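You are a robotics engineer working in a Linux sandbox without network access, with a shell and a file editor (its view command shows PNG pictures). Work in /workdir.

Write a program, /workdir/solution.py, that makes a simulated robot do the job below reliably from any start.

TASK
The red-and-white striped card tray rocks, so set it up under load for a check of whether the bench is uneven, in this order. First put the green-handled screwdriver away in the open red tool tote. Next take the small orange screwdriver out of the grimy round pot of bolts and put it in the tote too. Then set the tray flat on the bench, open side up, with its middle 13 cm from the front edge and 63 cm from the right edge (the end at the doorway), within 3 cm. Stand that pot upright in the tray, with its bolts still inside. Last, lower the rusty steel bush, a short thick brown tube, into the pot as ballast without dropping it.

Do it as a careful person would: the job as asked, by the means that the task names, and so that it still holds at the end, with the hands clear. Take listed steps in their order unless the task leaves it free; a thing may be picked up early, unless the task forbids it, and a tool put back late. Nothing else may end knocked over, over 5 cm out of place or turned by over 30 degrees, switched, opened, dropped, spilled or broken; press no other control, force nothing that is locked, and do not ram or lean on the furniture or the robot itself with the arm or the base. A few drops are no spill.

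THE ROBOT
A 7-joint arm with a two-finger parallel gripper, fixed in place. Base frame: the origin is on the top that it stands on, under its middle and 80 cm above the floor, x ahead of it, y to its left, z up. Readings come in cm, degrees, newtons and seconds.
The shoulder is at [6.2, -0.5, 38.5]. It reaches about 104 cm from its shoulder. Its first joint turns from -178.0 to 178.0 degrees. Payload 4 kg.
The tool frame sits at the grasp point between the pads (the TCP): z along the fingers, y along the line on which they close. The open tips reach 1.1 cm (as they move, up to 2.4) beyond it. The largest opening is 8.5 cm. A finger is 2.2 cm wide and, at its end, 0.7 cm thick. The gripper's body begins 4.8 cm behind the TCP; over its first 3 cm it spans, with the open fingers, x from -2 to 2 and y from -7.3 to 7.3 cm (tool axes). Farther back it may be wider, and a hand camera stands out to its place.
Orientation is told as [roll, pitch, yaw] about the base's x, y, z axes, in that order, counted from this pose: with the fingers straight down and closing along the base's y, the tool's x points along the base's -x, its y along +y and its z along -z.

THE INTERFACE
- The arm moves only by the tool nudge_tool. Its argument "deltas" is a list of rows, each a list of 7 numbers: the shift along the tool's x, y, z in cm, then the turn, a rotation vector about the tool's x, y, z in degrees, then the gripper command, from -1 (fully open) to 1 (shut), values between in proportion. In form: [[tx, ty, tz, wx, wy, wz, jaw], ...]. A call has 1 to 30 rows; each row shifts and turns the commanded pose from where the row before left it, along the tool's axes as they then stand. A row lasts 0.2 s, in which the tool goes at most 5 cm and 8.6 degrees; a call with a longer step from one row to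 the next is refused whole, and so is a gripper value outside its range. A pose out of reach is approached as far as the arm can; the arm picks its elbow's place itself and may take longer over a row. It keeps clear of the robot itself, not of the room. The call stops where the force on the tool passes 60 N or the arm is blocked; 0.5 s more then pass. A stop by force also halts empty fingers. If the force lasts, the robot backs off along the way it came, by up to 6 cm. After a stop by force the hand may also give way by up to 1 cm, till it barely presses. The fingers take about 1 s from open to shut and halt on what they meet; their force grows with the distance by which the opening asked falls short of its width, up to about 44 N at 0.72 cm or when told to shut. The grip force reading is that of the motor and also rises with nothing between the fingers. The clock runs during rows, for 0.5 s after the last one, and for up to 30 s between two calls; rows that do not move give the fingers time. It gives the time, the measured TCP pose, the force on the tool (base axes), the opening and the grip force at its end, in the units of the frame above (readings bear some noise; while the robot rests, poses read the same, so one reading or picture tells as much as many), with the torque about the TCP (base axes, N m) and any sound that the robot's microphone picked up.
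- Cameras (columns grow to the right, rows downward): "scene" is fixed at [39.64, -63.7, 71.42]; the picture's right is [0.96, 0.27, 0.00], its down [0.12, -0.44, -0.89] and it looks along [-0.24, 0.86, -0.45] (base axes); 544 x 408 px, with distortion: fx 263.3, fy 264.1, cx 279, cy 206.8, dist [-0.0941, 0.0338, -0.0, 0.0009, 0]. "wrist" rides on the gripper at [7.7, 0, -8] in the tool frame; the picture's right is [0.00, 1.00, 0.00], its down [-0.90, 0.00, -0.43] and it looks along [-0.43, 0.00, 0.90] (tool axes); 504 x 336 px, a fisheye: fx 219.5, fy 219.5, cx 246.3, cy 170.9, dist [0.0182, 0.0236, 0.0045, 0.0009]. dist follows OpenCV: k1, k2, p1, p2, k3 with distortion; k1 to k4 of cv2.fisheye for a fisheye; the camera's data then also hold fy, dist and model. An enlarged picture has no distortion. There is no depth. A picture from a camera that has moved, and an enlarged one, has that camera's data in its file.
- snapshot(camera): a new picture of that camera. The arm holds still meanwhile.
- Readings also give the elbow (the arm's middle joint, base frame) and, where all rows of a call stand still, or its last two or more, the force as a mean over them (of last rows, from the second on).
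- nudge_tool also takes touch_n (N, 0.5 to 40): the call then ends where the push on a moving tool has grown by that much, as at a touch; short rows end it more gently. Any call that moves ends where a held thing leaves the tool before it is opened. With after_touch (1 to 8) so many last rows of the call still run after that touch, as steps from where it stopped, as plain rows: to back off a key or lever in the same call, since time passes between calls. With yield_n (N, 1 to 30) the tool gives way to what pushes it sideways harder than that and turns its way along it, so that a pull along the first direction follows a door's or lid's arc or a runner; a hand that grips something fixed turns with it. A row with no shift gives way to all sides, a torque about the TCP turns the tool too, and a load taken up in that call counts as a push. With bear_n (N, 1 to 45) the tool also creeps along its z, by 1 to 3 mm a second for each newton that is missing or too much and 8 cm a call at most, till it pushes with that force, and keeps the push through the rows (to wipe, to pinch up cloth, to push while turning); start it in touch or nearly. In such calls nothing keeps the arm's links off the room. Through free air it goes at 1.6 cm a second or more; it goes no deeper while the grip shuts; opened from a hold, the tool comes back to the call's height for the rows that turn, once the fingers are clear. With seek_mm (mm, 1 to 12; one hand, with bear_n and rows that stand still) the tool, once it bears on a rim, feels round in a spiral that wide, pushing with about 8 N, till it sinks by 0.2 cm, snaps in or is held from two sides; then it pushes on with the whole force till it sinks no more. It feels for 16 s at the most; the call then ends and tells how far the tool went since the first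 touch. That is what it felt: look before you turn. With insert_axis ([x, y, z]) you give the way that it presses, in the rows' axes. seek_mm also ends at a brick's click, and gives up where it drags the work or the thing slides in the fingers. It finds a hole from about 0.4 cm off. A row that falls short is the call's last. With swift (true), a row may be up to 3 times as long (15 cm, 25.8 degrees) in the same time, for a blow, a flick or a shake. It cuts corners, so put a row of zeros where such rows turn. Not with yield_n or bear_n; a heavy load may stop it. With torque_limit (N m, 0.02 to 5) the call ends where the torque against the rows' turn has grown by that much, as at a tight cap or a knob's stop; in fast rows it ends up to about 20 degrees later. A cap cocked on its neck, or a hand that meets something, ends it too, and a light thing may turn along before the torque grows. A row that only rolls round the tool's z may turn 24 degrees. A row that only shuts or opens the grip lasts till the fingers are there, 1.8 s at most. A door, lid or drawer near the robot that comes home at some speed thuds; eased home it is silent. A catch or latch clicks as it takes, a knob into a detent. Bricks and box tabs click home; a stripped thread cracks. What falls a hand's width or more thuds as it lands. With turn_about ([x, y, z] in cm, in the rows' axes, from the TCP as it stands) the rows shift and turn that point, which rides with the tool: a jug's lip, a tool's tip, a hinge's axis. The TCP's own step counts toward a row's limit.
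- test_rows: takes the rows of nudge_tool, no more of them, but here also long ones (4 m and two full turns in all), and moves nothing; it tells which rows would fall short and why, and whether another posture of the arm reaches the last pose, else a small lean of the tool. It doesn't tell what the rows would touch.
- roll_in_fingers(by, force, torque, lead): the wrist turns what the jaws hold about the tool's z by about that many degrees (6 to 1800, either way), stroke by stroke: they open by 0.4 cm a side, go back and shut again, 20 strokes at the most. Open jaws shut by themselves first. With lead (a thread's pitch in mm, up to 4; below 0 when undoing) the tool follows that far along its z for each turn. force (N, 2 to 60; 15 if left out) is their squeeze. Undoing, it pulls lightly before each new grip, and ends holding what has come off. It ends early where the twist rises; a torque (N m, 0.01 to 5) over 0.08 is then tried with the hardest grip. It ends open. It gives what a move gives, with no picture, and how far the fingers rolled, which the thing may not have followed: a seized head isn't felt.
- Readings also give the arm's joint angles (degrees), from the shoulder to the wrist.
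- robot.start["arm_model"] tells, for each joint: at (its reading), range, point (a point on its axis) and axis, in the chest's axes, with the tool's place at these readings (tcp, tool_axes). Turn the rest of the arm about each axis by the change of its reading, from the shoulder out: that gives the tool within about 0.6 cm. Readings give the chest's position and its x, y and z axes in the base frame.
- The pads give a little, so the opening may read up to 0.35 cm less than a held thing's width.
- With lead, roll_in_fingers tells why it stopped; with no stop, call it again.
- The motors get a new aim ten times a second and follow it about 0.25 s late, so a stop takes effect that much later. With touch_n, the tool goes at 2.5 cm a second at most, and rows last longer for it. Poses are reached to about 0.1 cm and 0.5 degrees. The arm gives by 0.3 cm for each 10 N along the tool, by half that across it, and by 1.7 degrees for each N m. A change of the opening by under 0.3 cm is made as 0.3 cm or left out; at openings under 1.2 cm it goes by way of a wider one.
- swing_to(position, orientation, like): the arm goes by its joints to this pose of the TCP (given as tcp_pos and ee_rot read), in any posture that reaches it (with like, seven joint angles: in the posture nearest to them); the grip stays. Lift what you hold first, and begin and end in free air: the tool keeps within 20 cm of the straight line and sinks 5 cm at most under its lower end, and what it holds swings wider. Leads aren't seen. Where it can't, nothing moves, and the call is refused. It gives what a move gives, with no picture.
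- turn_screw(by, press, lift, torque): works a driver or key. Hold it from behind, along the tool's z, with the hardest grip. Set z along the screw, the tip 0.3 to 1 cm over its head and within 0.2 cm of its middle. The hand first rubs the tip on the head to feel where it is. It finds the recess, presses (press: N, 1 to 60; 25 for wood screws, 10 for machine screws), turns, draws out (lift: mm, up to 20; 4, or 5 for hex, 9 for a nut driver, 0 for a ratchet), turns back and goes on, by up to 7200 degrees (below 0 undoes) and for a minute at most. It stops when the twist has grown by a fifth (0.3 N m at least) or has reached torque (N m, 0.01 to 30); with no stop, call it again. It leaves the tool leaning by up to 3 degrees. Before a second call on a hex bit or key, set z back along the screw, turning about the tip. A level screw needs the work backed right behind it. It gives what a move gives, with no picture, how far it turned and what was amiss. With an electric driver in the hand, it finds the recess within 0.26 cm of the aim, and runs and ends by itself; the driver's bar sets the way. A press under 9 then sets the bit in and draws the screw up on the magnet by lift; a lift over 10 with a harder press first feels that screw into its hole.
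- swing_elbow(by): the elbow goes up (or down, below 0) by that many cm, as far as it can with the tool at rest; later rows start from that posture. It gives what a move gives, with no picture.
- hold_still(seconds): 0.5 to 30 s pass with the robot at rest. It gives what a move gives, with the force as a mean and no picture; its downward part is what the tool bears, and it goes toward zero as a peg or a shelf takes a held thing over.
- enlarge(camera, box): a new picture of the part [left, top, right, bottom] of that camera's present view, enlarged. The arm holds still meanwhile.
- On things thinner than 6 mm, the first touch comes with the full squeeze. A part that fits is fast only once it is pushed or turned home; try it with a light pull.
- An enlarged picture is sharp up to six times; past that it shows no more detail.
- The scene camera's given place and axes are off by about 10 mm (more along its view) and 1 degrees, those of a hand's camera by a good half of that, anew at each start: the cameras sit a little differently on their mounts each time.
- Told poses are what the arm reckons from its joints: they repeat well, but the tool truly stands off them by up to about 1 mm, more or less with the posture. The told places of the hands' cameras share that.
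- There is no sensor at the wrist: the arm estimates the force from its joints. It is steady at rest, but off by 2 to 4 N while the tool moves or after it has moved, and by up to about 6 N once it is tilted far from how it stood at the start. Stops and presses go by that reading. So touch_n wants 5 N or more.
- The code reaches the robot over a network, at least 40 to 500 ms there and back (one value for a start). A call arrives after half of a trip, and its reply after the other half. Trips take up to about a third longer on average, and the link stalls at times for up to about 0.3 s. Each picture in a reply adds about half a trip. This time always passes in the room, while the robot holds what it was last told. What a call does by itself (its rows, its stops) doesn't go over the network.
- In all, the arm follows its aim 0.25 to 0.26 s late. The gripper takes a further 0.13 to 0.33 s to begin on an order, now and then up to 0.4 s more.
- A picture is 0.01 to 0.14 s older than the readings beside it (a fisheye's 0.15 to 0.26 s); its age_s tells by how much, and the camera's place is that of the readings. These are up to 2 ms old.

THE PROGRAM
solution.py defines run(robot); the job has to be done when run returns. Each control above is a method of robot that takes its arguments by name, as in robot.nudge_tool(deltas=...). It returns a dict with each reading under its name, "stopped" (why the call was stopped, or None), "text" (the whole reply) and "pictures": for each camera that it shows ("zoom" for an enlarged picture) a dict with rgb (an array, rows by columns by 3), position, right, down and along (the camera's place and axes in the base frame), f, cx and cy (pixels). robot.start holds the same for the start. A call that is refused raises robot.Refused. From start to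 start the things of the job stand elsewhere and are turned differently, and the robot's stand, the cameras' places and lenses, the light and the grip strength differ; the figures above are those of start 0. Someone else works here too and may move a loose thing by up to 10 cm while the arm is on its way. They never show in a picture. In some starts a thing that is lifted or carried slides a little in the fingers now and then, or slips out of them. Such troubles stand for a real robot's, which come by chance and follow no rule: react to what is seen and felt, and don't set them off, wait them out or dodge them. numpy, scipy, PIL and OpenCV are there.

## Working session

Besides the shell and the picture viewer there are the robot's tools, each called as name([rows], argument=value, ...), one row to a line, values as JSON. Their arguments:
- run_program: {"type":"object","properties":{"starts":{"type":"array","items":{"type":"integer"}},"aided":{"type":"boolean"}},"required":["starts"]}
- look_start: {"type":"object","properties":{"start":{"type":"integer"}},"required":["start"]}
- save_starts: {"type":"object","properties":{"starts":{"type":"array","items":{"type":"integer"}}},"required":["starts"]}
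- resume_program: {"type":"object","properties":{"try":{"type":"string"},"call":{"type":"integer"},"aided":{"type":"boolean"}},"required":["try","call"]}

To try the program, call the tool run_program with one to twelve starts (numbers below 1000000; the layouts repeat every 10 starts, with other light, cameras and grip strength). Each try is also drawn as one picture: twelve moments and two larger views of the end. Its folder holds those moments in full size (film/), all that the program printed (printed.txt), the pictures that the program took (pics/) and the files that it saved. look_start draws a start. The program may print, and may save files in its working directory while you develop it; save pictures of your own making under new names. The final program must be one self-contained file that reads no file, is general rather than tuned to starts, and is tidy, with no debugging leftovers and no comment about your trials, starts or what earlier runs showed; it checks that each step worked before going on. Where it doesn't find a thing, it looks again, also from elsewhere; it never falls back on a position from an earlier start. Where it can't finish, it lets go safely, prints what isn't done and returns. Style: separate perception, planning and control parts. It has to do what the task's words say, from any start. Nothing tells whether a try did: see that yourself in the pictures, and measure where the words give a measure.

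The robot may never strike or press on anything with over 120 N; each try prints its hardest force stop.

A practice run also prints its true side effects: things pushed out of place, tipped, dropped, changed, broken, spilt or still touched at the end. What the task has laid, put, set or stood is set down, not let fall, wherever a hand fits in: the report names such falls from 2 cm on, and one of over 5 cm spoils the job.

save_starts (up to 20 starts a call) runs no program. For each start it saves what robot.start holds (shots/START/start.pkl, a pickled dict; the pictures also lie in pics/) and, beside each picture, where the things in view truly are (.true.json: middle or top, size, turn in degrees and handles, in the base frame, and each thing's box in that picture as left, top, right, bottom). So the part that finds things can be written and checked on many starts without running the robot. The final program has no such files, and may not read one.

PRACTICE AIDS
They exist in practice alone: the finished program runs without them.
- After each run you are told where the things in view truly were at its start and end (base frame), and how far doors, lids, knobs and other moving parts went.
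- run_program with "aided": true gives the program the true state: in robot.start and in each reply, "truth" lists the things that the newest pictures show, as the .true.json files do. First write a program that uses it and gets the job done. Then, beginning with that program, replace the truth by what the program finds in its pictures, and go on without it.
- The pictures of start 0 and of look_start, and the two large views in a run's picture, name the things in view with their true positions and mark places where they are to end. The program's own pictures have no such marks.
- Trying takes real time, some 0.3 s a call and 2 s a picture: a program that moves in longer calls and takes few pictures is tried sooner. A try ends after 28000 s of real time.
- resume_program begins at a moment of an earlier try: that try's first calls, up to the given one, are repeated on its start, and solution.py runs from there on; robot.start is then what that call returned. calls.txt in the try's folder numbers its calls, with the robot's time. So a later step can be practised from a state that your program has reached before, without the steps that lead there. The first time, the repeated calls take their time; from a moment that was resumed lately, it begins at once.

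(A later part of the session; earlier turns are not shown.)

```bash
cd /workdir; cat src/2_perception.py
```

```text
# =====================================================================================
# PERCEPTION: pictures in, poses out
# =====================================================================================

@dataclass
class Sighting:
    pose: np.ndarray
    edges: float  # how well the outline lies on edges in the pictures, up to 1
    colour: float  # how much of the thing has its colours, up to 1
    seen: float  # the share of the outline that is in view

    @property
    def score(self):
        return self.edges + 0.5 * self.colour


class View:
    """An enlarged (so undistorted) picture of the hand's camera, and where it was taken from."""

    def __init__(self, picture, tool, opening, mount):
        self.rgb, self.focal = picture["rgb"], float(picture["f"])
        self.centre = np.array([picture["cx"], picture["cy"]], float)
        self.told_eye = np.array(picture["position"], float)
        self.told_axes = Rotation.from_matrix(
            np.column_stack([picture["right"], picture["down"], picture["along"]])).as_matrix()
        self.screens = [carried(tool, part) for part in Hand.finger_parts(opening) + Hand.body_parts()[:2]]
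        self.cache = {}
        self.set_mount(mount)

    def set_mount(self, mount):
        """Correct the told pose by the camera's shift and turn on its mount."""
        self.eye = self.told_eye + self.told_axes @ mount[:3]
        self.axes = self.told_axes @ Rotation.from_rotvec(mount[3:], degrees=True).as_matrix()
        self.cache.pop("clear", None)

    def hide_behind(self, points):
        """Leave out the part of the picture that a convex thing hides."""
        self.screens.append(points)
        self.cache.pop("clear", None)

    def project(self, points):
        local = (points - self.eye) @ self.axes
        return self.centre + self.focal * local[..., :2] / np.maximum(local[..., 2:], 0.5)

    def rays(self, pixels):
        return unit(np.insert((pixels - self.centre) / self.focal, 2, 1.0, axis=-1) @ self.axes.T)

    def on_level(self, pixels, z):
        """Where the rays through these pixels meet the level z."""
        rays = self.rays(np.asarray(pixels, float))
        return self.eye + rays * (z - self.eye[2]) / np.minimum(rays[..., 2:], -0.05)

    def sample(self, image, pixels):
        """Values of an image at an (n, m, 2) array of pixels; 0 outside of it."""
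        pixels = np.ascontiguousarray(pixels, np.float32)
        return cv2.remap(image, pixels, None, cv2.INTER_LINEAR, borderMode=cv2.BORDER_CONSTANT)

    def cached(self, key, make):
        if key not in self.cache:
            self.cache[key] = make()
        return self.cache[key]

    def clear(self):
        """1 where the hand doesn't hide the room, else 0."""
        def make():
            mask = np.ones(self.rgb.shape[:2], np.uint8)
            for screen in self.screens:
                cv2.fillConvexPoly(mask, cv2.convexHull(np.round(self.project(screen)).astype(np.int32)), 0)
            return cv2.erode(mask, np.ones((7, 7), np.uint8)).astype(np.float32)
        return self.cached("clear", make)

    def edge_field(self, blur, sharp):
        """Edge directions as double-angle vectors, their length levelling off or (sharp) not."""
        def make():
            image = cv2.GaussianBlur(np.sqrt(self.rgb.astype(np.float32) / 255), (0, 0), blur)
            dx, dy = (cv2.Sobel(image, cv2.CV_32F, i, 1 - i) * (blur + 0.4) * 2.5 / 8 for i in (1, 0))
            xx, yy, xy = (dx * dx).mean(axis=2), (dy * dy).mean(axis=2), (dx * dy).mean(axis=2)
            power = xx + yy
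            weight = (power + 0.02 ** 2) ** -0.75 if sharp else 1 / (power + 0.025 ** 2)
            return np.dstack([(xx - yy) * weight, 2 * xy * weight])
        return self.cached(("edges", blur, sharp), make)

    def edge_support(self, points, tangents, blur_cm, sharp=False):
        """How strongly an edge runs through each point along its tangent, and whether it is in view."""
        pixels = self.project(points)
        way = unit(self.project(points + 0.05 * tangents) - pixels)
        blur = blur_cm * self.focal / np.linalg.norm(points[len(points) // 2, 0] - self.eye)
        blur = min((0.7, 1.0, 1.5, 2.2, 3.3, 5.0, 7.5), key=lambda b: abs(np.log(b / blur)))
        field = self.sample(self.edge_field(blur, sharp), pixels)
        support = field[..., 0] * (way[..., 1] ** 2 - way[..., 0] ** 2) - field[..., 1] * 2 * way.prod(axis=-1)
        return support, self.sample(self.clear(), pixels)

    def colour(self, name):
        return self.cached(name, lambda: colour_map(self.rgb, name))

    def colour_at(self, name, points):
        pixels = self.project(points)
        return self.sample(self.colour(name), pixels), self.sample(self.clear(), pixels)


def ramp(value, low, high):
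    return np.clip((value - low) / (high - low), 0, 1)


def colour_map(rgb, name):
    """How much each pixel has the named colour, from 0 to 1."""
    r, g, b = cv2.split(cv2.GaussianBlur(rgb.astype(np.float32), (0, 0), 0.8) + 3.0)
    if name == "red":
        return ramp(r / np.maximum(g, b), 1.2, 1.5) * ramp(b / g, 0.66, 0.78)
    if name == "green":
        return ramp(g / r, 1.04, 1.2) * ramp(g / b, 1.02, 1.15)
    if name == "orange":
        return ramp(r / g, 1.5, 1.75) * ramp(g / b, 1.15, 1.3) * ramp(r, 90, 130)
    if name == "grey":
        return ramp(b / r, 0.72, 0.86) * ramp(g, 170, 130)
    if name == "cream":
        return ramp(g, 85, 125) * ramp(r / g, 1.3, 1.2)
    if name == "brown":
        return ramp(r / b, 1.12, 1.28) * ramp(r / g, 1.5, 1.35) * ramp(g, 40, 62) * ramp(g, 150, 120)
    if name == "dark":
        return ramp(g, 105, 75)
    if name == "stripes":
        near = np.ones((7, 7), np.uint8)
        red = ramp(r / np.maximum(g, b), 1.3, 1.7) * ramp(r, 60, 90)
        return cv2.dilate(red, near) * cv2.dilate(colour_map(rgb, "cream"), near)
    raise KeyError(name)


def blobs(view, colour, min_area):
    """Pixel lists of the patches of a colour, the largest first."""
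    mask = (view.colour(colour) * view.clear() > 0.5).astype(np.uint8)
    count, labels, stats, _ = cv2.connectedComponentsWithStats(
        cv2.morphologyEx(mask, cv2.MORPH_CLOSE, np.ones((5, 5), np.uint8)))
    order = [i for i in 1 + np.argsort(-stats[1:count, cv2.CC_STAT_AREA]) if stats[i, cv2.CC_STAT_AREA] >= min_area]
    return [np.argwhere(labels == i)[:, ::-1].astype(float) for i in order[:8]]


# ---- the camera's mount

def image_features(view):
    grey = (255 * (cv2.cvtColor(view.rgb, cv2.COLOR_RGB2GRAY) / 255.0) ** 0.6).astype(np.uint8)
    sift = cv2.SIFT_create(2500, contrastThreshold=0.01, enable_precise_upscale=True)
    keys, descriptors = sift.detectAndCompute(grey, view.clear().astype(np.uint8))
    if descriptors is None or len(keys) < 2:
        return None
    return np.array([k.pt for k in keys]), np.sqrt(descriptors / descriptors.sum(axis=1, keepdims=True))


def epipolar_error(a, b, pixels_a, pixels_b):
    """By how many pixels matched features miss being rays that meet."""
    rays_a, rays_b, baseline = a.rays(pixels_a), b.rays(pixels_b), unit(b.eye - a.eye)
    plane_a, plane_b = np.cross(baseline, rays_a), np.cross(baseline, rays_b)
    scale = np.sqrt((plane_a ** 2).sum(axis=1) / b.focal ** 2 + (plane_b ** 2).sum(axis=1) / a.focal ** 2)
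    return (plane_a * rays_b).sum(axis=1) / scale


def calibrate_mount(views):
    """The camera's offset on its mount that makes the views agree, and how many features then do."""
    features, matches = [image_features(view) for view in views], []
    for i, j in itertools.combinations(range(len(views)), 2):
        if features[i] is None or features[j] is None or np.linalg.norm(views[i].eye - views[j].eye) < 3:
            continue
        pairs = cv2.BFMatcher().knnMatch(features[i][1], features[j][1], k=2)
        good = [best for best, second in pairs if best.distance < 0.8 * second.distance]
        a, b = features[i][0][[m.queryIdx for m in good]], features[j][0][[m.trainIdx for m in good]]
        likely = np.abs(epipolar_error(views[i], views[j], a, b)) < 0.06 * views[i].focal
        if likely.sum() > 5:
            matches.append((views[i], views[j], a[likely], b[likely]))

    def residuals(mount):
        for view in views:
            view.set_mount(mount)
        return np.concatenate([epipolar_error(*match) for match in matches] + [mount])

    mount = np.zeros(6)
    for scale in (4.0, 1.5, 0.5):
        mount = least_squares(residuals, mount, loss="cauchy", f_scale=scale).x
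    return mount, int((np.abs(residuals(mount)[:-6]) < 1.0).sum())


# ---- fitting a shape to views

def edge_scores(shape, views, frames, blur_cm, sharp=False):
    """For each frame, the mean edge support of the shape's outline, and the share of it in view."""
    total, weight, whole = 0.0, 0.0, 0.0
    for view in views:
        points, tangents, shows = shape.outline(np.einsum("nji,nj->ni", frames[:, :3, :3], view.eye - frames[:, :3, 3]))
        support, clear = view.edge_support(carried(frames, points), tangents @ frames[:, :3, :3].swapaxes(1, 2), blur_cm, sharp)
        total = total + (support * clear * shows).sum(axis=1)
        weight = weight + (clear * shows).sum(axis=1)
        whole = np.maximum(whole, shows.sum(axis=1))
    return total / np.maximum(weight, 0.38 * shows.shape[1]), np.minimum(weight / (whole + 1e-6), 1.0)


def colour_scores(shape, views, frames):
    """For each frame, how well the shape's colours are there, as the geometric mean over them."""
    score = 1.0
    for name, patch in shape.paint:
        samples = [view.colour_at(name, carried(frames, patch)) for view in views]
        total = sum((value * clear).sum(axis=1) for value, clear in samples)
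        score = score * total / np.maximum(sum(clear.sum(axis=1) for _, clear in samples), 0.4 * len(patch))
    return score ** (1 / len(shape.paint))


def in_batches(score, poses):
    return np.concatenate([score(poses[i:i + 1500]) for i in range(0, len(poses), 1500)])


def match_scores(shape, views, frames, blur_cm):
    return in_batches(lambda f: edge_scores(shape, views, f, blur_cm)[0] + 0.5 * colour_scores(shape, views, f), frames)


def assess(shape, views, at):
    edges, seen = edge_scores(shape, views, at[None], 0.06)
    return Sighting(pose_of(at), float(edges[0]), float(colour_scores(shape, views, at[None])[0]), float(seen[0]))


def climb(score, pose, free, step, finest, reach):
    """Pattern search over the free entries of a pose; a turn is scaled to move the far end by a step."""
    moves = np.zeros((3 ** len(free), 6))
    moves[:, free] = list(itertools.product((0, -1, 1), repeat=len(free)))
    moves[:, 3:] *= np.degrees(1 / reach)
    for _ in range(60):
        best = np.argmax(score(pose + step * moves))
        pose = pose + step * moves[best]
        if best == 0:
            step /= 2
            if step < finest:
                break
    return pose


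def refine(shape, views, pose, free, blur_cm=0.25, place=frame_of, doubt=lambda poses: 0.0):
    """Slide a pose onto the edges, from a coarse blur down to a fine one.

    place makes frames of poses, and doubt gives what unlikely poses lose of their score.
    """
    def fine_scores(poses):
        frames = place(poses)
        return edge_scores(shape, views, frames, 0.04, True)[0] + 0.1 * colour_scores(shape, views, frames) - 4 * doubt(poses)

    for blur in (0.6, 0.25, 0.1):
        if blur <= blur_cm:
            pose = climb(lambda p: match_scores(shape, views, place(p), blur) - doubt(p), pose, free, blur, blur / 2, shape.reach)
    return assess(shape, views, place(climb(fine_scores, pose, free, 0.08, 0.01, shape.reach)))


def pose_grid(centre, radius, step, z, yaws=(0.0,), pitch=0.0):
    ticks = np.arange(-radius, radius + step / 2, step)
    grid = np.stack(np.meshgrid(ticks, ticks, [0.0], yaws, [pitch], [0.0]), axis=-1).reshape(-1, 6)
    return grid[np.hypot(grid[:, X], grid[:, Y]) <= radius] + (centre[0], centre[1], z, 0, 0, 0)


def peaks(poses, scores, count, apart):
    """The best few poses that lie apart from each other."""
    found, scores = [], scores.copy()
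    while len(found) < count and np.isfinite(scores).any():
        found.append(poses[np.argmax(scores)])
        scores[np.linalg.norm(poses[:, :2] - found[-1][:2], axis=1) < apart] = -np.inf
    return found


def best_of(sightings):
    return max(sightings, key=lambda s: s.score, default=None)


def with_colour(shape, views, poses, least):
    """The poses at which the shape's colours show well enough to look for its edges."""
    return poses[in_batches(lambda f: colour_scores(shape, views, f), frame_of(poses)) >= least]


def search_grid(shape, views, poses, free, blur_cm, least_colour):
    poses = with_colour(shape, views, poses, least_colour)
    if not len(poses):
        return None
    starts = peaks(poses, match_scores(shape, views, frame_of(poses), blur_cm), 4, 1.5)
    return best_of(refine(shape, views, pose, free, blur_cm) for pose in starts)


# ---- the things

def red_patch(view):
    """The middle of the largest red patch, taken to be at the height of the tote's walls, and its area."""
    patches = blobs(view, "red", 200)
    if not patches:
        return None, 0.0
    points = view.on_level(patches[0], Tote.WALL)
    area = (np.linalg.norm(points - view.eye, axis=1) ** 2).sum() / view.focal ** 2
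    return np.median(points, axis=0), area


def find_tote(views, centre, radius):
    poses = pose_grid(centre, radius, 1.5, 0.0, np.arange(-90.0, 90.0, 5.0))
    scores = in_batches(lambda f: colour_scores(TOTE, views, f), frame_of(poses))
    poses = poses[np.argsort(-scores)[:1500]]
    starts = peaks(poses, match_scores(TOTE, views, frame_of(poses), 0.6), 4, 2.0)
    tote = best_of(refine(TOTE, views, pose, [X, Y, YAW], 0.6) for pose in starts)
    tote.pose[YAW] = azimuth_of(tote.pose) + wrap(tote.pose[YAW] - azimuth_of(tote.pose), 180)  # x away from the robot
    return tote


def find_tray(views, centre, radius):
    spots = pose_grid(centre, radius, 1.0, 0.0)
    stripes = [view.on_level(np.argwhere(view.colour("stripes") > 0.5)[::20, ::-1], 1.1) for view in views]
    near = sum((np.linalg.norm(spots[:, None, :2] - s[None, :, :2], axis=2) < Tray.reach).sum(axis=1) for s in stripes)
    spots = spots[np.argsort(-near)[:700]]
    poses = np.vstack([spots + yaw * np.eye(6)[YAW] for yaw in np.arange(-90.0, 90.0, 5.0)])
    tray = search_grid(TRAY, views, poses, [X, Y, YAW], 0.6, 0.15)
    if tray is None:
        return None
    starts = [np.r_[to_base(tray.pose, (0, shift * Tray.SKEW, 0)), tray.pose[YAW] + half_turn, 0, 0]
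              for shift, half_turn in ((0, 0), (-1, 0), (1, 0), (0, 180), (1, 180), (2, 180))]
    return best_of(refine(TRAY, views, start, [X, Y, YAW], 0.1) for start in starts)


def find_pot(views, centre, radius):
    return search_grid(POT, views, pose_grid(centre, radius, 0.3, 0.0), [X, Y], 0.1, 0.4)


def find_standing_bush(views, centre, radius):
    return search_grid(BUSH, views, pose_grid(centre, radius, 0.3, 3.3), [X, Y], 0.1, 0.35)


def find_lying_bush(views, centre, radius):
    poses = pose_grid(centre, radius, 0.6, 2.1, np.arange(-90.0, 90.0, 12.0), 90.0)
    return search_grid(BUSH, views, poses, [X, Y, YAW], 0.25, 0.35)


def meeting_point(eyes, rays):
    """The point nearest to some rays, and its largest distance from them."""
    across = np.eye(3) - rays[:, :, None] * rays[:, None, :]
    point = np.linalg.solve(across.sum(axis=0) + 1e-9 * np.eye(3), np.einsum("nij,nj->i", across, eyes))
    return point, np.linalg.norm(np.einsum("nij,nj->ni", across, point - eyes), axis=1).max()


def colour_spots(views, colour, areas, centre, radius):
    """Points at which two views see a patch of that colour and size (in cm^2), best agreeing first."""
    rays = []
    for view in views:
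        per_cm2 = (view.focal / np.linalg.norm(view.eye - np.r_[centre[:2], 2.0])) ** 2
        patches = [p for p in blobs(view, colour, 0.5 * areas[0] * per_cm2) if len(p) < 2 * areas[1] * per_cm2]
        rays.append([view.rays(patch.mean(axis=0)) for patch in patches])
    spots = []
    for i, j in itertools.combinations(range(len(views)), 2):
        for pair in itertools.product(rays[i], rays[j]):
            point, miss = meeting_point(np.array([views[i].eye, views[j].eye]), np.array(pair))
            if miss < 1.5 and -3 < point[2] < 14 and np.linalg.norm(point[:2] - centre[:2]) < radius:
                spots.append(np.r_[point[:2], max(point[2], 0.8), miss])
    spots = np.array(spots).reshape(-1, 4)
    return [spot[:3] for spot in peaks(spots, -spots[:, 3], 5, 1.5)]


def find_screwdriver(shape, views, centre, radius):
    """Find the coloured part in two views, then the way in which the rest points."""
    colour, patch = shape.paint[0]
    area = np.ptp(patch[:, 2]) * 2 * shape.radius
    turns = np.array(list(itertools.product(np.arange(0.0, 360.0, 4.0), np.arange(62.0, 146.0, 6.0), [0.0])))
    sightings = []
    for spot in colour_spots(views, colour, (0.5 * area, 1.5 * area), centre, radius):
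        poses = np.hstack([np.zeros_like(turns), turns])
        ways = axes_of(poses)[:, :, 2]
        poses[:, :3] = spot - patch[:, 2].mean() * ways
        poses = poses[poses[:, Z] + shape.sections[-1][1] * ways[:, 2] > -2.0]
        scores = match_scores(shape, views, frame_of(poses), 0.25)
        for _ in range(2):
            start = poses[np.argmax(scores)]
            scores[np.abs(wrap(poses[:, YAW] - start[YAW])) < 30] = -np.inf
            sightings.append(refine(shape, views, start, [X, Y, Z, YAW, PITCH]))
    return best_of(sightings)


def find(shape, views, centre, radius):
    """The best sighting of a thing within a radius of a place, or None where none is convincing."""
    finders = {TOTE: [find_tote], TRAY: [find_tray], POT: [find_pot], BUSH: [find_standing_bush, find_lying_bush]}
    for finder in finders.get(shape, [functools.partial(find_screwdriver, shape)]):
        sighting = finder(views, centre, radius)
        if convincing(shape, sighting):
            return sighting
    return None


def convincing(shape, sighting):
    edges, colour = {TOTE: (0.55, 0.5), TRAY: (0.4, 0.25), POT: (0.55, 0.4), BUSH: (0.55, 0.5),
                     GREEN: (0.4, 0.55), ORANGE: (0.3, 0.5)}[shape]
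    return sighting is not None and sighting.edges > edges and sighting.colour > colour and sighting.seen > 0.3


def find_in_hand(shape, view, tool, in_hand, opening):
    """Where a held thing is, given that it can only slide and turn between the pads and sag a little."""
    pads = backed_off(tool, 1.0 - Hand.tip(opening))
    from_pads = np.linalg.inv(pads) @ tool @ in_hand

    def place(slides):
        return pads @ frame_of(slides) @ from_pads

    def doubt(slides):
        return 0.05 * np.linalg.norm(slides * (1, 3, 1, 0, 0.1, 0.1), axis=1)

    steps = np.arange(-2.0, 2.1, 0.4)
    slides = np.array(list(itertools.product(steps, [0], steps, [0], np.arange(-28, 29, 4), [0])), float)
    starts = [np.zeros(6), slides[np.argmax(match_scores(shape, [view], place(slides), 0.1) - doubt(slides))]]
    firm, slid = (refine(shape, [view], start, [X, Y, Z, PITCH, ROLL], 0.1, place, doubt) for start in starts)
    return slid if slid.score > firm.score + 0.1 else firm


# ---- the bench

@dataclass
class Bench:
    corner: np.ndarray  # where the front edge meets the right edge
    azimuth: float  # along the front edge, towards the right

    def point(self, from_right, from_front):
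        return (self.corner - np.multiply.outer(from_right, heading(self.azimuth))
                + np.multiply.outer(from_front, heading(self.azimuth + 90)))

    def measure(self, points):
        """Distances from the right edge and from the front edge."""
        offset = points - self.corner
        return -offset @ heading(self.azimuth), offset @ heading(self.azimuth + 90)


def border_scores(views, lines, span, blur_cm, sharp=False):
    """How well lines (x, y, 0, azimuth, ...) are borders with the dark top on their left alone."""
    ways, left = heading(lines[:, YAW])[:, None], heading(lines[:, YAW] + 90)[:, None]
    points = lines[:, None, :3] + span[:, None] * ways
    total, weight = 0.0, 0.0
    for view in views:
        support, clear = view.edge_support(points, np.broadcast_to(ways, points.shape), blur_cm, sharp)
        inside = view.colour_at("dark", points + 0.8 * left)[0] * (1 - view.colour_at("red", points + 0.8 * left)[0])
        outside = np.mean([1 - view.colour_at("dark", points - d * left)[0] for d in (1.5, 5.0, 10.0)], axis=0)
        total, weight = total + (clear * inside * outside * support).sum(axis=1), weight + clear.sum(axis=1)
    return total / np.maximum(weight, len(span))


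def find_border(views, lines, span, free):
    line = lines[np.argmax(in_batches(lambda p: border_scores(views, p, span, 0.6), lines))]
    for blur, sharp in ((0.25, False), (0.08, True)):
        line = climb(lambda p: border_scores(views, p, span, blur, sharp), line, free, 2 * blur, blur / 4, np.ptp(span))
    return line, float(border_scores(views, line[None], span, 0.25)[0])


def find_bench(views, tote):
    """The bench's front right corner. The robot and the tote both stand on the bench, the tote further right."""
    middle, rough = 0.6 * tote[:3], azimuth_of(tote)
    lines = np.array([np.r_[middle + d * heading(rough + 90), rough + a, 0, 0]
                      for d in np.arange(-40.0, 0.0, 0.6) for a in np.arange(-30.0, 30.0, 0.8)])
    front, front_score = find_border(views, lines, np.linspace(-40, 50, 61), [X, Y, YAW])
    lines = np.array([np.r_[front[:3] + d * heading(front[YAW]), front[YAW] + 90, 0, 0]
                      for d in np.arange(10.0, 110.0, 0.4)])
    right, right_score = find_border(views, lines, np.linspace(0.5, 55, 50), [X, Y])
    along = (right[:3] - front[:3]) @ heading(front[YAW])
    return Bench(front[:3] + along * heading(front[YAW]), front[YAW]), min(front_score, right_score)
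```

```bash
cd /workdir; cat src/3_planning.py src/4_control.py
```

```text
# =====================================================================================
# PLANNING: poses in, tool poses and paths out
# =====================================================================================

class Setback(Exception):
    """Something went wrong that a fresh look and another attempt may mend."""


@dataclass
class Grasp:
    tool: np.ndarray
    width: float  # of what comes between the pads
    opening: float  # on the way in and out
    cost: float


def rod_grasps(pose, width, slants):
    """Grasps across a round thing that lies or leans, with the fingers slanted towards its tip."""
    way = axes_of(pose)[:, 2]
    down = unit(way * way[2] - UP)
    for slant, roll, bite in itertools.product(slants, (0, -12, 12, -25, 25), (1.2, 1.0, 0.8, 0.6, 0.4, 0.2)):
        below = turn(way, roll) @ down
        axes = turn(np.cross(below, way), slant) @ np.column_stack([-way, np.cross(way, below), below])
        cost = abs(slant - slants[0]) / 8 + abs(roll) / 12 + 2 * (1.2 - bite)
        yield Grasp(backed_off(frame(pose[:3], axes), Hand.tip(width) - bite), width, width + 1.8, cost)


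def wall_grasps(pose, point, outward, cost):
    """Both ways to pinch an upright wall, with the fingertips at a point in the thing's own frame."""
    for side in (-90, 90):
        yield Grasp(frame_of(pose) @ backed_off(frame(point, fingers_down(outward + side)), Hand.tip(0.0)), 0.0, 2.4, cost)


def tray_grasps(pose):
    for outward, along in itertools.product((0, 90, 180, 270), (0.0, -2.5, 2.5)):
        point = heading(outward) * np.r_[Tray.FOOT, 0] + along * heading(outward + 90) + 0.6 * UP
        yield from wall_grasps(pose, point, outward, abs(along) / 2 + (3.0 if outward % 180 == 0 else 0.0))


def pot_grasps(pose):
    for outward in np.arange(0.0, 360.0, 15.0):
        yield from wall_grasps(pose, Pot.RADIUS * heading(outward) + (Pot.HEIGHT - 3.0) * UP, outward, 0.0)


def bush_grasps(pose):
    width = 2 * BUSH.radius
    if tilt_of(pose) > 45:
        for end in (pose, pose + 180 * np.eye(6)[YAW]):
            yield from rod_grasps(end, width, (0,))
        return
    for side in np.arange(0.0, 360.0, 15.0):
        tips = frame_of(pose) @ frame(0.5 * UP, fingers_down(side))
        yield Grasp(backed_off(tips, Hand.tip(width)), width, width + 2.2, 0.0)


def grasps_of(shape, pose):
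    if shape in (GREEN, ORANGE):
        return list(rod_grasps(pose, 2 * shape.radius, (32, 26, 20, 14)))
    return list({TRAY: tray_grasps, POT: pot_grasps, BUSH: bush_grasps}[shape](pose))


def resting(shape, tool, in_hand, spot):
    """The tool's pose, turned as little as can be, at which a held thing rests level on a spot."""
    axis = (tool @ in_hand)[:3, 2]
    level = UP if axis[2] > 0.7 else unit(axis * (1, 1, 0))
    tool = frame(np.zeros(3), aligning(axis, level) @ tool[:3, :3])
    thing = tool @ in_hand
    underside = carried(thing, shape.surface())[:, 2].min()
    return shifted(tool, spot - np.r_[thing[:2, 3], underside])


class World:
    """What is known of the room."""

    def __init__(self):
        self.bench = None
        self.poses = {STAND: np.zeros(6)}

    def set_bench(self, bench):
        self.bench = bench
        self.poses[FLAT_CLUTTER] = self.poses[TALL_CLUTTER] = np.r_[bench.corner, bench.azimuth, 0, 0]

    def gap(self, frames, points, ignore=()):
        """For each frame, how near the points that ride with it come to anything on the bench."""
        points = carried(frames, points)
        gaps = np.full(points.shape[:-2], 10.0)
        for shape, pose in self.poses.items():
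            if shape not in ignore:
                gaps = np.minimum(gaps, shape.distance(to_local(pose, points)).min(axis=-1))
        return gaps


class Planner:
    APPROACH = 9.0  # a grasp is approached along the fingers from this far

    # Tool poses, in the tote's frame, that thread the hand in between a wall and the carrying bar.
    TOTE_ENTRY = np.array([(-5.0, -8.6, 17.5, -142, 19, -156), (-6.5, -7.4, 14.7, -145, 21, -168),
                           (-8.5, -5.0, 11.8, -114, 38, -160), (-5.0, -4.6, 3.9, -105, 21, -155)])

    def __init__(self, kinematics, world):
        self.kinematics, self.world = kinematics, world

    # ---- the empty hand

    def route(self, start, goal):
        """Waypoints that take the empty hand to a pose, over whatever is in the way."""
        middle = between(start, goal, [0.5])[0]
        spins = self.kinematics.spin(np.array([start, middle, goal]))
        if abs(wrap(spins[1] - spins[::2].mean())) > 90:
            middle[:3, :3] = middle[:3, :3] @ turn(UP, 180)  # the short way round would cross the wrist's stop
        for height in (0, 18, 24, 30, 36):
            path = [start] + [shifted(f, max(height - f[2, 3], 0) * UP) for f in (start, middle, goal)] + [goal]
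            if self.world.gap(sampled(path[1:-1], 10)[1:-1], Hand.points(Hand.MAX_OPENING)).min() > 2.0:
                break
        return path[1:]

    def viewpoint(self, target, distance, slant, spin):
        """A tool pose, with the wrist wound up by about spin, at which the camera looks down on a target.

        slant is the camera's offset from the target for each unit of height; it gives way to the arm's reach.
        """
        tools, costs = [], []
        for inward in np.arange(-0.36, 1.3, 0.12):
            sight = -unit(UP + slant - inward * heading(azimuth_of(target)))
            axes = np.array([aligning(down @ Hand.SIGHT, sight) @ down for down in map(fingers_down, range(0, 360, 10))])
            for farther in (0, 5, 10):
                tools.extend(frame(target - (distance + farther) * sight - axes @ Hand.CAMERA, axes))
                costs.extend([500 * abs(inward) + 15 * farther] * len(axes))
        tools = np.array(tools)
        costs = np.array(costs) + np.abs(self.kinematics.spin(tools) - spin)
        order = np.argsort(costs)
        for tool in tools[order[self.kinematics.comfort(tools)[order] > 5]]:
            if self.world.gap(tool, Hand.points(Hand.MAX_OPENING)) > 3.0:
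                return tool
        raise Setback("there is no place to look from")

    def strain(self, tool, opening, ignore=()):
        """A cost for having the hand come to a pose along its fingers; infinite where it can't."""
        line = between(tool, backed_off(tool, self.APPROACH), [0.0, 0.15, 0.3, 0.6, 1.0])
        comfort = self.kinematics.comfort(line).min()
        if comfort < -15 or carried(tool, Hand.points(opening))[:, 2].min() < 0.15:
            return np.inf
        gap = self.world.gap(line, Hand.points(opening), ignore).min()
        return np.inf if gap < 0.25 else 2 * max(1.5 - gap, 0) + max(10 - comfort, 0) / 5

    def grasp(self, shape, onward=lambda grasp: (0.0, None)):
        """The best grasp of a thing, and what goes with it: onward gives a further cost and its plan."""
        pose, best = self.world.poses[shape], (np.inf, None, None)
        ignore = (FLAT_CLUTTER,) if self.world.bench.measure(pose[:3])[1] > 22 else ()
        for grasp in sorted(grasps_of(shape, pose), key=lambda g: g.cost):
            cost = grasp.cost + self.strain(grasp.tool, grasp.opening, ignore) if grasp.cost < best[0] else np.inf
            if cost < best[0]:
                further, plan = onward(grasp)
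                best = min(best, (cost + further, grasp, plan), key=lambda option: option[0])
        if best[1] is None:
            raise Setback(f"there is no room to grasp the {shape.name}")
        return best[1:]

    # ---- moving a thing across the bench

    def transfer(self, shape, spot, turns, preference=lambda tool: 0.0):
        """A grasp, and the tool's pose at which the thing rests on a spot, turned by one of the turns."""
        def onward(grasp):
            in_hand = np.linalg.inv(grasp.tool) @ frame_of(self.world.poses[shape])
            best = (np.inf, None)
            for angle in turns:
                tool = resting(shape, frame(np.zeros(3), turn(UP, angle)) @ grasp.tool, in_hand, spot)
                cost = abs(angle) / 30 + preference(tool)
                if cost < best[0] and abs(self.kinematics.spin(tool) - self.kinematics.spin(grasp.tool)) < 180:
                    cost += self.strain(tool, grasp.width + 1.5, (shape,))
                    best = min(best, (cost, tool), key=lambda option: option[0])
            return best
        return self.grasp(shape, onward)

    def carry(self, shape, in_hand, start, goal, room):
        """Waypoints that keep a held thing low, with so much room under it, and end above the goal."""
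        line = between(start, goal, np.linspace(0, 1, 2 + int(separation(start, goal)[0] + separation(start, goal)[1] / 8)))
        load, hand = carried(in_hand, shape.surface()), Hand.points(3.0)
        undersides = carried(line, load)[..., 2].min(axis=1)
        height, heights = max(room, undersides[0]), []
        for tool, underside in zip(line, undersides):
            while height < 30:
                lifted = shifted(tool, (height - underside) * UP)
                if (self.world.gap(shifted(lifted, (0.3 - room) * UP), load, (shape,)) > 0.3
                        and self.world.gap(lifted, hand, (shape,)) > 0.25):
                    break
                height += 0.3
            heights.append(height)
        heights = np.array(heights[2:] + heights[-1:] * 2)[:len(line)]  # rise a little early
        rises = np.flatnonzero(np.diff(heights))
        corners = [(0, heights[0])]
        if len(rises):
            corners += [(rises[0], heights[0]), (rises[0], heights[-1])]
        corners += [(i, heights[-1]) for i in np.linspace(corners[-1][0], len(line) - 1, 3).astype(int)[1:]]
        return [shifted(line[i], (h - undersides[i]) * UP) for i, h in corners]

    def tray_goal(self, target):
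        """Where near the target the tray has the most room, and the things that are in its way there."""
        start, square = self.world.poses[TRAY], self.world.bench.azimuth + 90
        square = start[YAW] + wrap(square - start[YAW], 180)
        movable = [shape for shape in (BUSH, POT) if shape in self.world.poses]

        def in_the_way(goal):
            sweep = [pose_of(f) for f in between(frame_of(start), frame_of(goal), np.linspace(0, 1, 12))]
            gaps = {s: [Tray.outside(to_local(p, to_base(self.world.poses[s], s.surface()))).min() for p in sweep]
                    for s in movable}
            return [s for s, gap in gaps.items() if min(gap) < min(1.0, gap[0] - 0.1) or gap[-1] < 1.4]

        offsets = [np.zeros(3)] + [r * heading(a) for r in (0.4, 0.8) for a in range(0, 360, 45)]
        goals = [np.r_[target + offset, square, 0, 0] for offset in offsets]
        return min(((goal, in_the_way(goal)) for goal in goals), key=lambda g: (POT in g[1], BUSH in g[1]))

    def parking_spots(self, shape, tray_goal):
        """Free spots on the front strip that the tray and the pot won't pass over, the nearest first."""
        world, radius = self.world, shape.radius if tilt_of(self.world.poses[shape]) < 45 else shape.reach
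        from_right, from_front = np.meshgrid(np.arange(5.0, 100.0), np.arange(radius + 2.5, 23.0 - radius))
        spots = world.bench.point(from_right.ravel(), from_front.ravel())
        gaps = world.gap(frame(spots, np.eye(3)), np.outer([1.0, 2.0, 5.0], UP), (shape, FLAT_CLUTTER))
        for tray in between(frame_of(world.poses[TRAY]), frame_of(tray_goal), np.linspace(0, 1, 12)):
            gaps = np.minimum(gaps, Tray.outside(to_local(pose_of(tray), spots)))
        if shape is BUSH and POT in world.poses:
            way = np.linspace(world.poses[POT][:3], tray_goal[:3], 12)
            gaps = np.minimum(gaps, np.linalg.norm(spots[:, None] - way, axis=2).min(axis=1) - Pot.RADIUS)
        gaps -= radius
        costs = np.linalg.norm(spots - world.poses[shape][:3], axis=1) + 8 * np.maximum(3.5 - gaps, 0)
        return peaks(spots[gaps > 1.5], -costs[gaps > 1.5], 5, 3.0)

    # ---- the way into the tote

    def tote_path(self, shape, in_hand, opening, waypoints):
        """Bend a way into the tote till hand and screwdriver have room. Gives its cost, the room and the path."""
        tote = frame_of(self.world.poses[TOTE])
        inside = World()
        inside.poses = {s: p for s, p in self.world.poses.items() if s in (TOTE, GREEN, ORANGE) and s is not shape}
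        hand, load = Hand.points(opening), carried(in_hand, shape.surface())
        hand, load = thinned(hand[hand[:, 2] > -20], 0.9), thinned(load, 0.7)
        ends = carried(in_hand, np.outer([shape.sections[0][0], shape.sections[-1][1]], UP))

        def path_of(changes):
            changes = changes.reshape(-1, 6)
            path = tote @ waypoints @ frame(changes[:, :3], Rotation.from_rotvec(changes[:, 3:] / 10).as_matrix())
            return [shifted(path[0], 10 * UP), *path]

        def shortfall(tools, points, margin):
            points = carried(tools, points)
            gaps = np.min([s.distance(to_local(p, points)) for s, p in inside.poses.items()], axis=0)
            return np.sqrt((np.maximum(margin - gaps, 0) ** 4).sum(axis=1) + 1e-9)

        def residuals(changes):
            tools = sampled(path_of(changes), 6)
            hand_low, load_low = (carried(tools, points)[..., 2].min(axis=1) - Tote.FLOOR for points in (hand, load))
            across = to_local(self.world.poses[TOTE], tools[:, :3, 3])[:, 1]
            drops = carried(tools[-1], ends)[:, 2] - Tote.FLOOR - (shape.radius, shape.sections[-1][2])
            return np.concatenate([
                shortfall(tools, hand, 1.3), shortfall(tools, load, 0.9), 5 * np.maximum(0.3 - hand_low, 0),
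                5 * np.maximum(-load_low, 0), [5 * load_low[-1]], np.maximum(drops - 1.2, 0),
                np.maximum(np.abs(across) - Tote.WIDE + 1.0, 0), np.maximum(-self.kinematics.comfort(tools), 0) / 5,
                0.03 * changes])

        fit = least_squares(residuals, np.zeros(6 * len(waypoints)), max_nfev=25, ftol=0.01)
        path = path_of(fit.x)
        return fit.cost, inside.gap(sampled(path, 12), Hand.points(opening)).min(), path

    def tote_entry(self, shape, in_hand, opening, start):
        """The way into the tote, by the side that the screwdriver is turned to if there is room."""
        tote, options = frame_of(self.world.poses[TOTE]), []
        for side, along in itertools.product((1, -1), (0.0, -3.0, -6.0, 3.0)):
            poses = self.TOTE_ENTRY * (1, side, 1, side, 1, side) + along * np.eye(6)[X]
            waypoints = frame(poses[:, :3], axes_of(poses))
            rod = carried(in_hand, shape.surface())
            crowding = max(2.5 - self.world.gap(tote @ waypoints[-1], rod, (TOTE, shape)), 0)
            options.append((separation(start, tote @ waypoints[0])[1] / 30 + abs(along) / 10 + crowding, waypoints))
        plans = []
        for _, waypoints in sorted(options, key=lambda option: option[0]):
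            plans.append(self.tote_path(shape, in_hand, opening, waypoints))
            if plans[-1][0] < 1.0:
                break
        plans = [plan for plan in plans if plan[0] < 6.0 and plan[1] > 0.45]
        if not plans:
            raise Setback(f"the {shape.name} won't go into the tote as it is held")
        return min(plans, key=lambda plan: plan[0])[2]


# =====================================================================================
# CONTROL: the only part that talks to the robot
# =====================================================================================

class Arm:
    LEVEL = np.diag([-1.0, 1.0, -1.0])  # the tool's axes at a told orientation of zero
    BRISK, STEADY, SLOW, CREEP = 4.5, 2.2, 0.5, 0.15  # paces, in cm for each row

    def __init__(self, robot):
        self.robot, self.reply, self.jaw = robot, robot.start, -1.0

    @property
    def tool(self):
        axes = Rotation.from_euler("xyz", self.reply["ee_rot"], degrees=True).as_matrix() @ self.LEVEL
        return frame(np.array(self.reply["tcp_pos"], float), axes)

    @property
    def opening(self):
        return max(float(self.reply["gripper_width"]), 0.0)

    def rows(self, path, pace):
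        """Rows that follow a path; at the faster paces they ease out of each waypoint and into the next."""
        frames, eased = [self.tool], pace > self.SLOW
        for waypoint in path:
            distance, angle = separation(frames[-1], waypoint)
            steps = max(distance / pace, angle / min(8.0, 4.5 * pace))
            if steps > 0.01:
                fractions = np.linspace(0, 1, 1 + int(np.ceil(steps * (1.5 if eased else 1.0))))[1:]
                frames.extend(between(frames[-1], waypoint, fractions ** 2 * (3 - 2 * fractions) if eased else fractions))
        steps = [np.linalg.inv(a) @ b for a, b in zip(frames, frames[1:])]
        return [[*map(float, step[:3, 3]), *map(float, Rotation.from_matrix(step[:3, :3]).as_rotvec(degrees=True)), self.jaw]
                for step in steps]

    def feel_along(self, path, pace, touch=None):
        """Follow a path till it ends or the robot stops; tells whether it was followed to its end."""
        rows, options = self.rows(path, pace), {"touch_n": touch} if touch else {}
        for first in range(0, len(rows), 30):
            self.reply = self.robot.nudge_tool(deltas=rows[first:first + 30], **options)
            if self.reply["stopped"]:
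                return False
        distance, angle = separation(self.tool, path[-1])
        return distance < 0.6 and angle < 3.0

    def follow(self, path, pace, touch=None):
        if not self.feel_along(path, pace, touch):
            raise Setback(f"the arm stopped on its way ({self.reply['stopped'] or 'out of reach'})")

    def swing(self, tool, joints):
        """Go by the joints, in free air, to a pose in the posture nearest to the given one."""
        told = Rotation.from_matrix(tool[:3, :3] @ self.LEVEL).as_euler("xyz", degrees=True)
        self.reply = self.robot.swing_to(position=tool[:3, 3].tolist(), orientation=told.tolist(), like=joints.tolist())

    def right_elbow(self):
        """Bring the elbow back up where it has drifted to a side; that is defined once the upper arm leans."""
        lean, drift = self.reply["joint angles"][1:3]
        if lean > 15 and 12 < abs(drift) < 90:
            with contextlib.suppress(self.robot.Refused):
                self.reply = self.robot.swing_elbow(by=25.0)

    def set_opening(self, opening):
        self.jaw = float(np.clip(1 - 2 * opening / Hand.MAX_OPENING, -1, 1))
        self.reply = self.robot.nudge_tool(deltas=[[0.0] * 6 + [self.jaw]] * 2)

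    def settle(self):
        self.reply = self.robot.hold_still(seconds=0.5)


class Camera:
    """The hand's camera."""

    def __init__(self, arm):
        self.arm, self.mount = arm, np.zeros(6)
        lens = arm.reply["pictures"]["wrist"]
        self.focal, self.centre, self.size = lens["f"], np.array([lens["cx"], lens["cy"]]), np.array(lens["rgb"].shape[1::-1])
        told = frame(np.array(lens["position"]), np.column_stack([lens["right"], lens["down"], lens["along"]]))
        self.on_tool = np.linalg.inv(arm.tool) @ told

    def box_round(self, points):
        """The square of the fisheye picture that holds these points, as far as they are in it."""
        local = carried(np.linalg.inv(self.arm.tool @ self.on_tool), points)
        off_axis = np.arctan2(np.hypot(local[:, 0], local[:, 1]), local[:, 2])
        pixels = np.clip(self.centre + self.focal * np.minimum(off_axis, 0.9)[:, None] * unit(local[:, :2]), 0, self.size)
        half = np.clip(np.ptp(pixels, axis=0).max() / 2 + 6, 42, self.size.min() / 2)
        middle = np.clip((pixels.min(axis=0) + pixels.max(axis=0)) / 2, half, self.size - half)
        return [int(v) for v in (*(middle - half), *(middle + half))]

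    def shoot(self, points):
        """A view of some points from where the hand is."""
        self.arm.settle()
        picture = self.arm.robot.enlarge(camera="wrist", box=self.box_round(points))["pictures"]["zoom"]
        return View(picture, self.arm.tool, self.arm.opening, self.mount)
```

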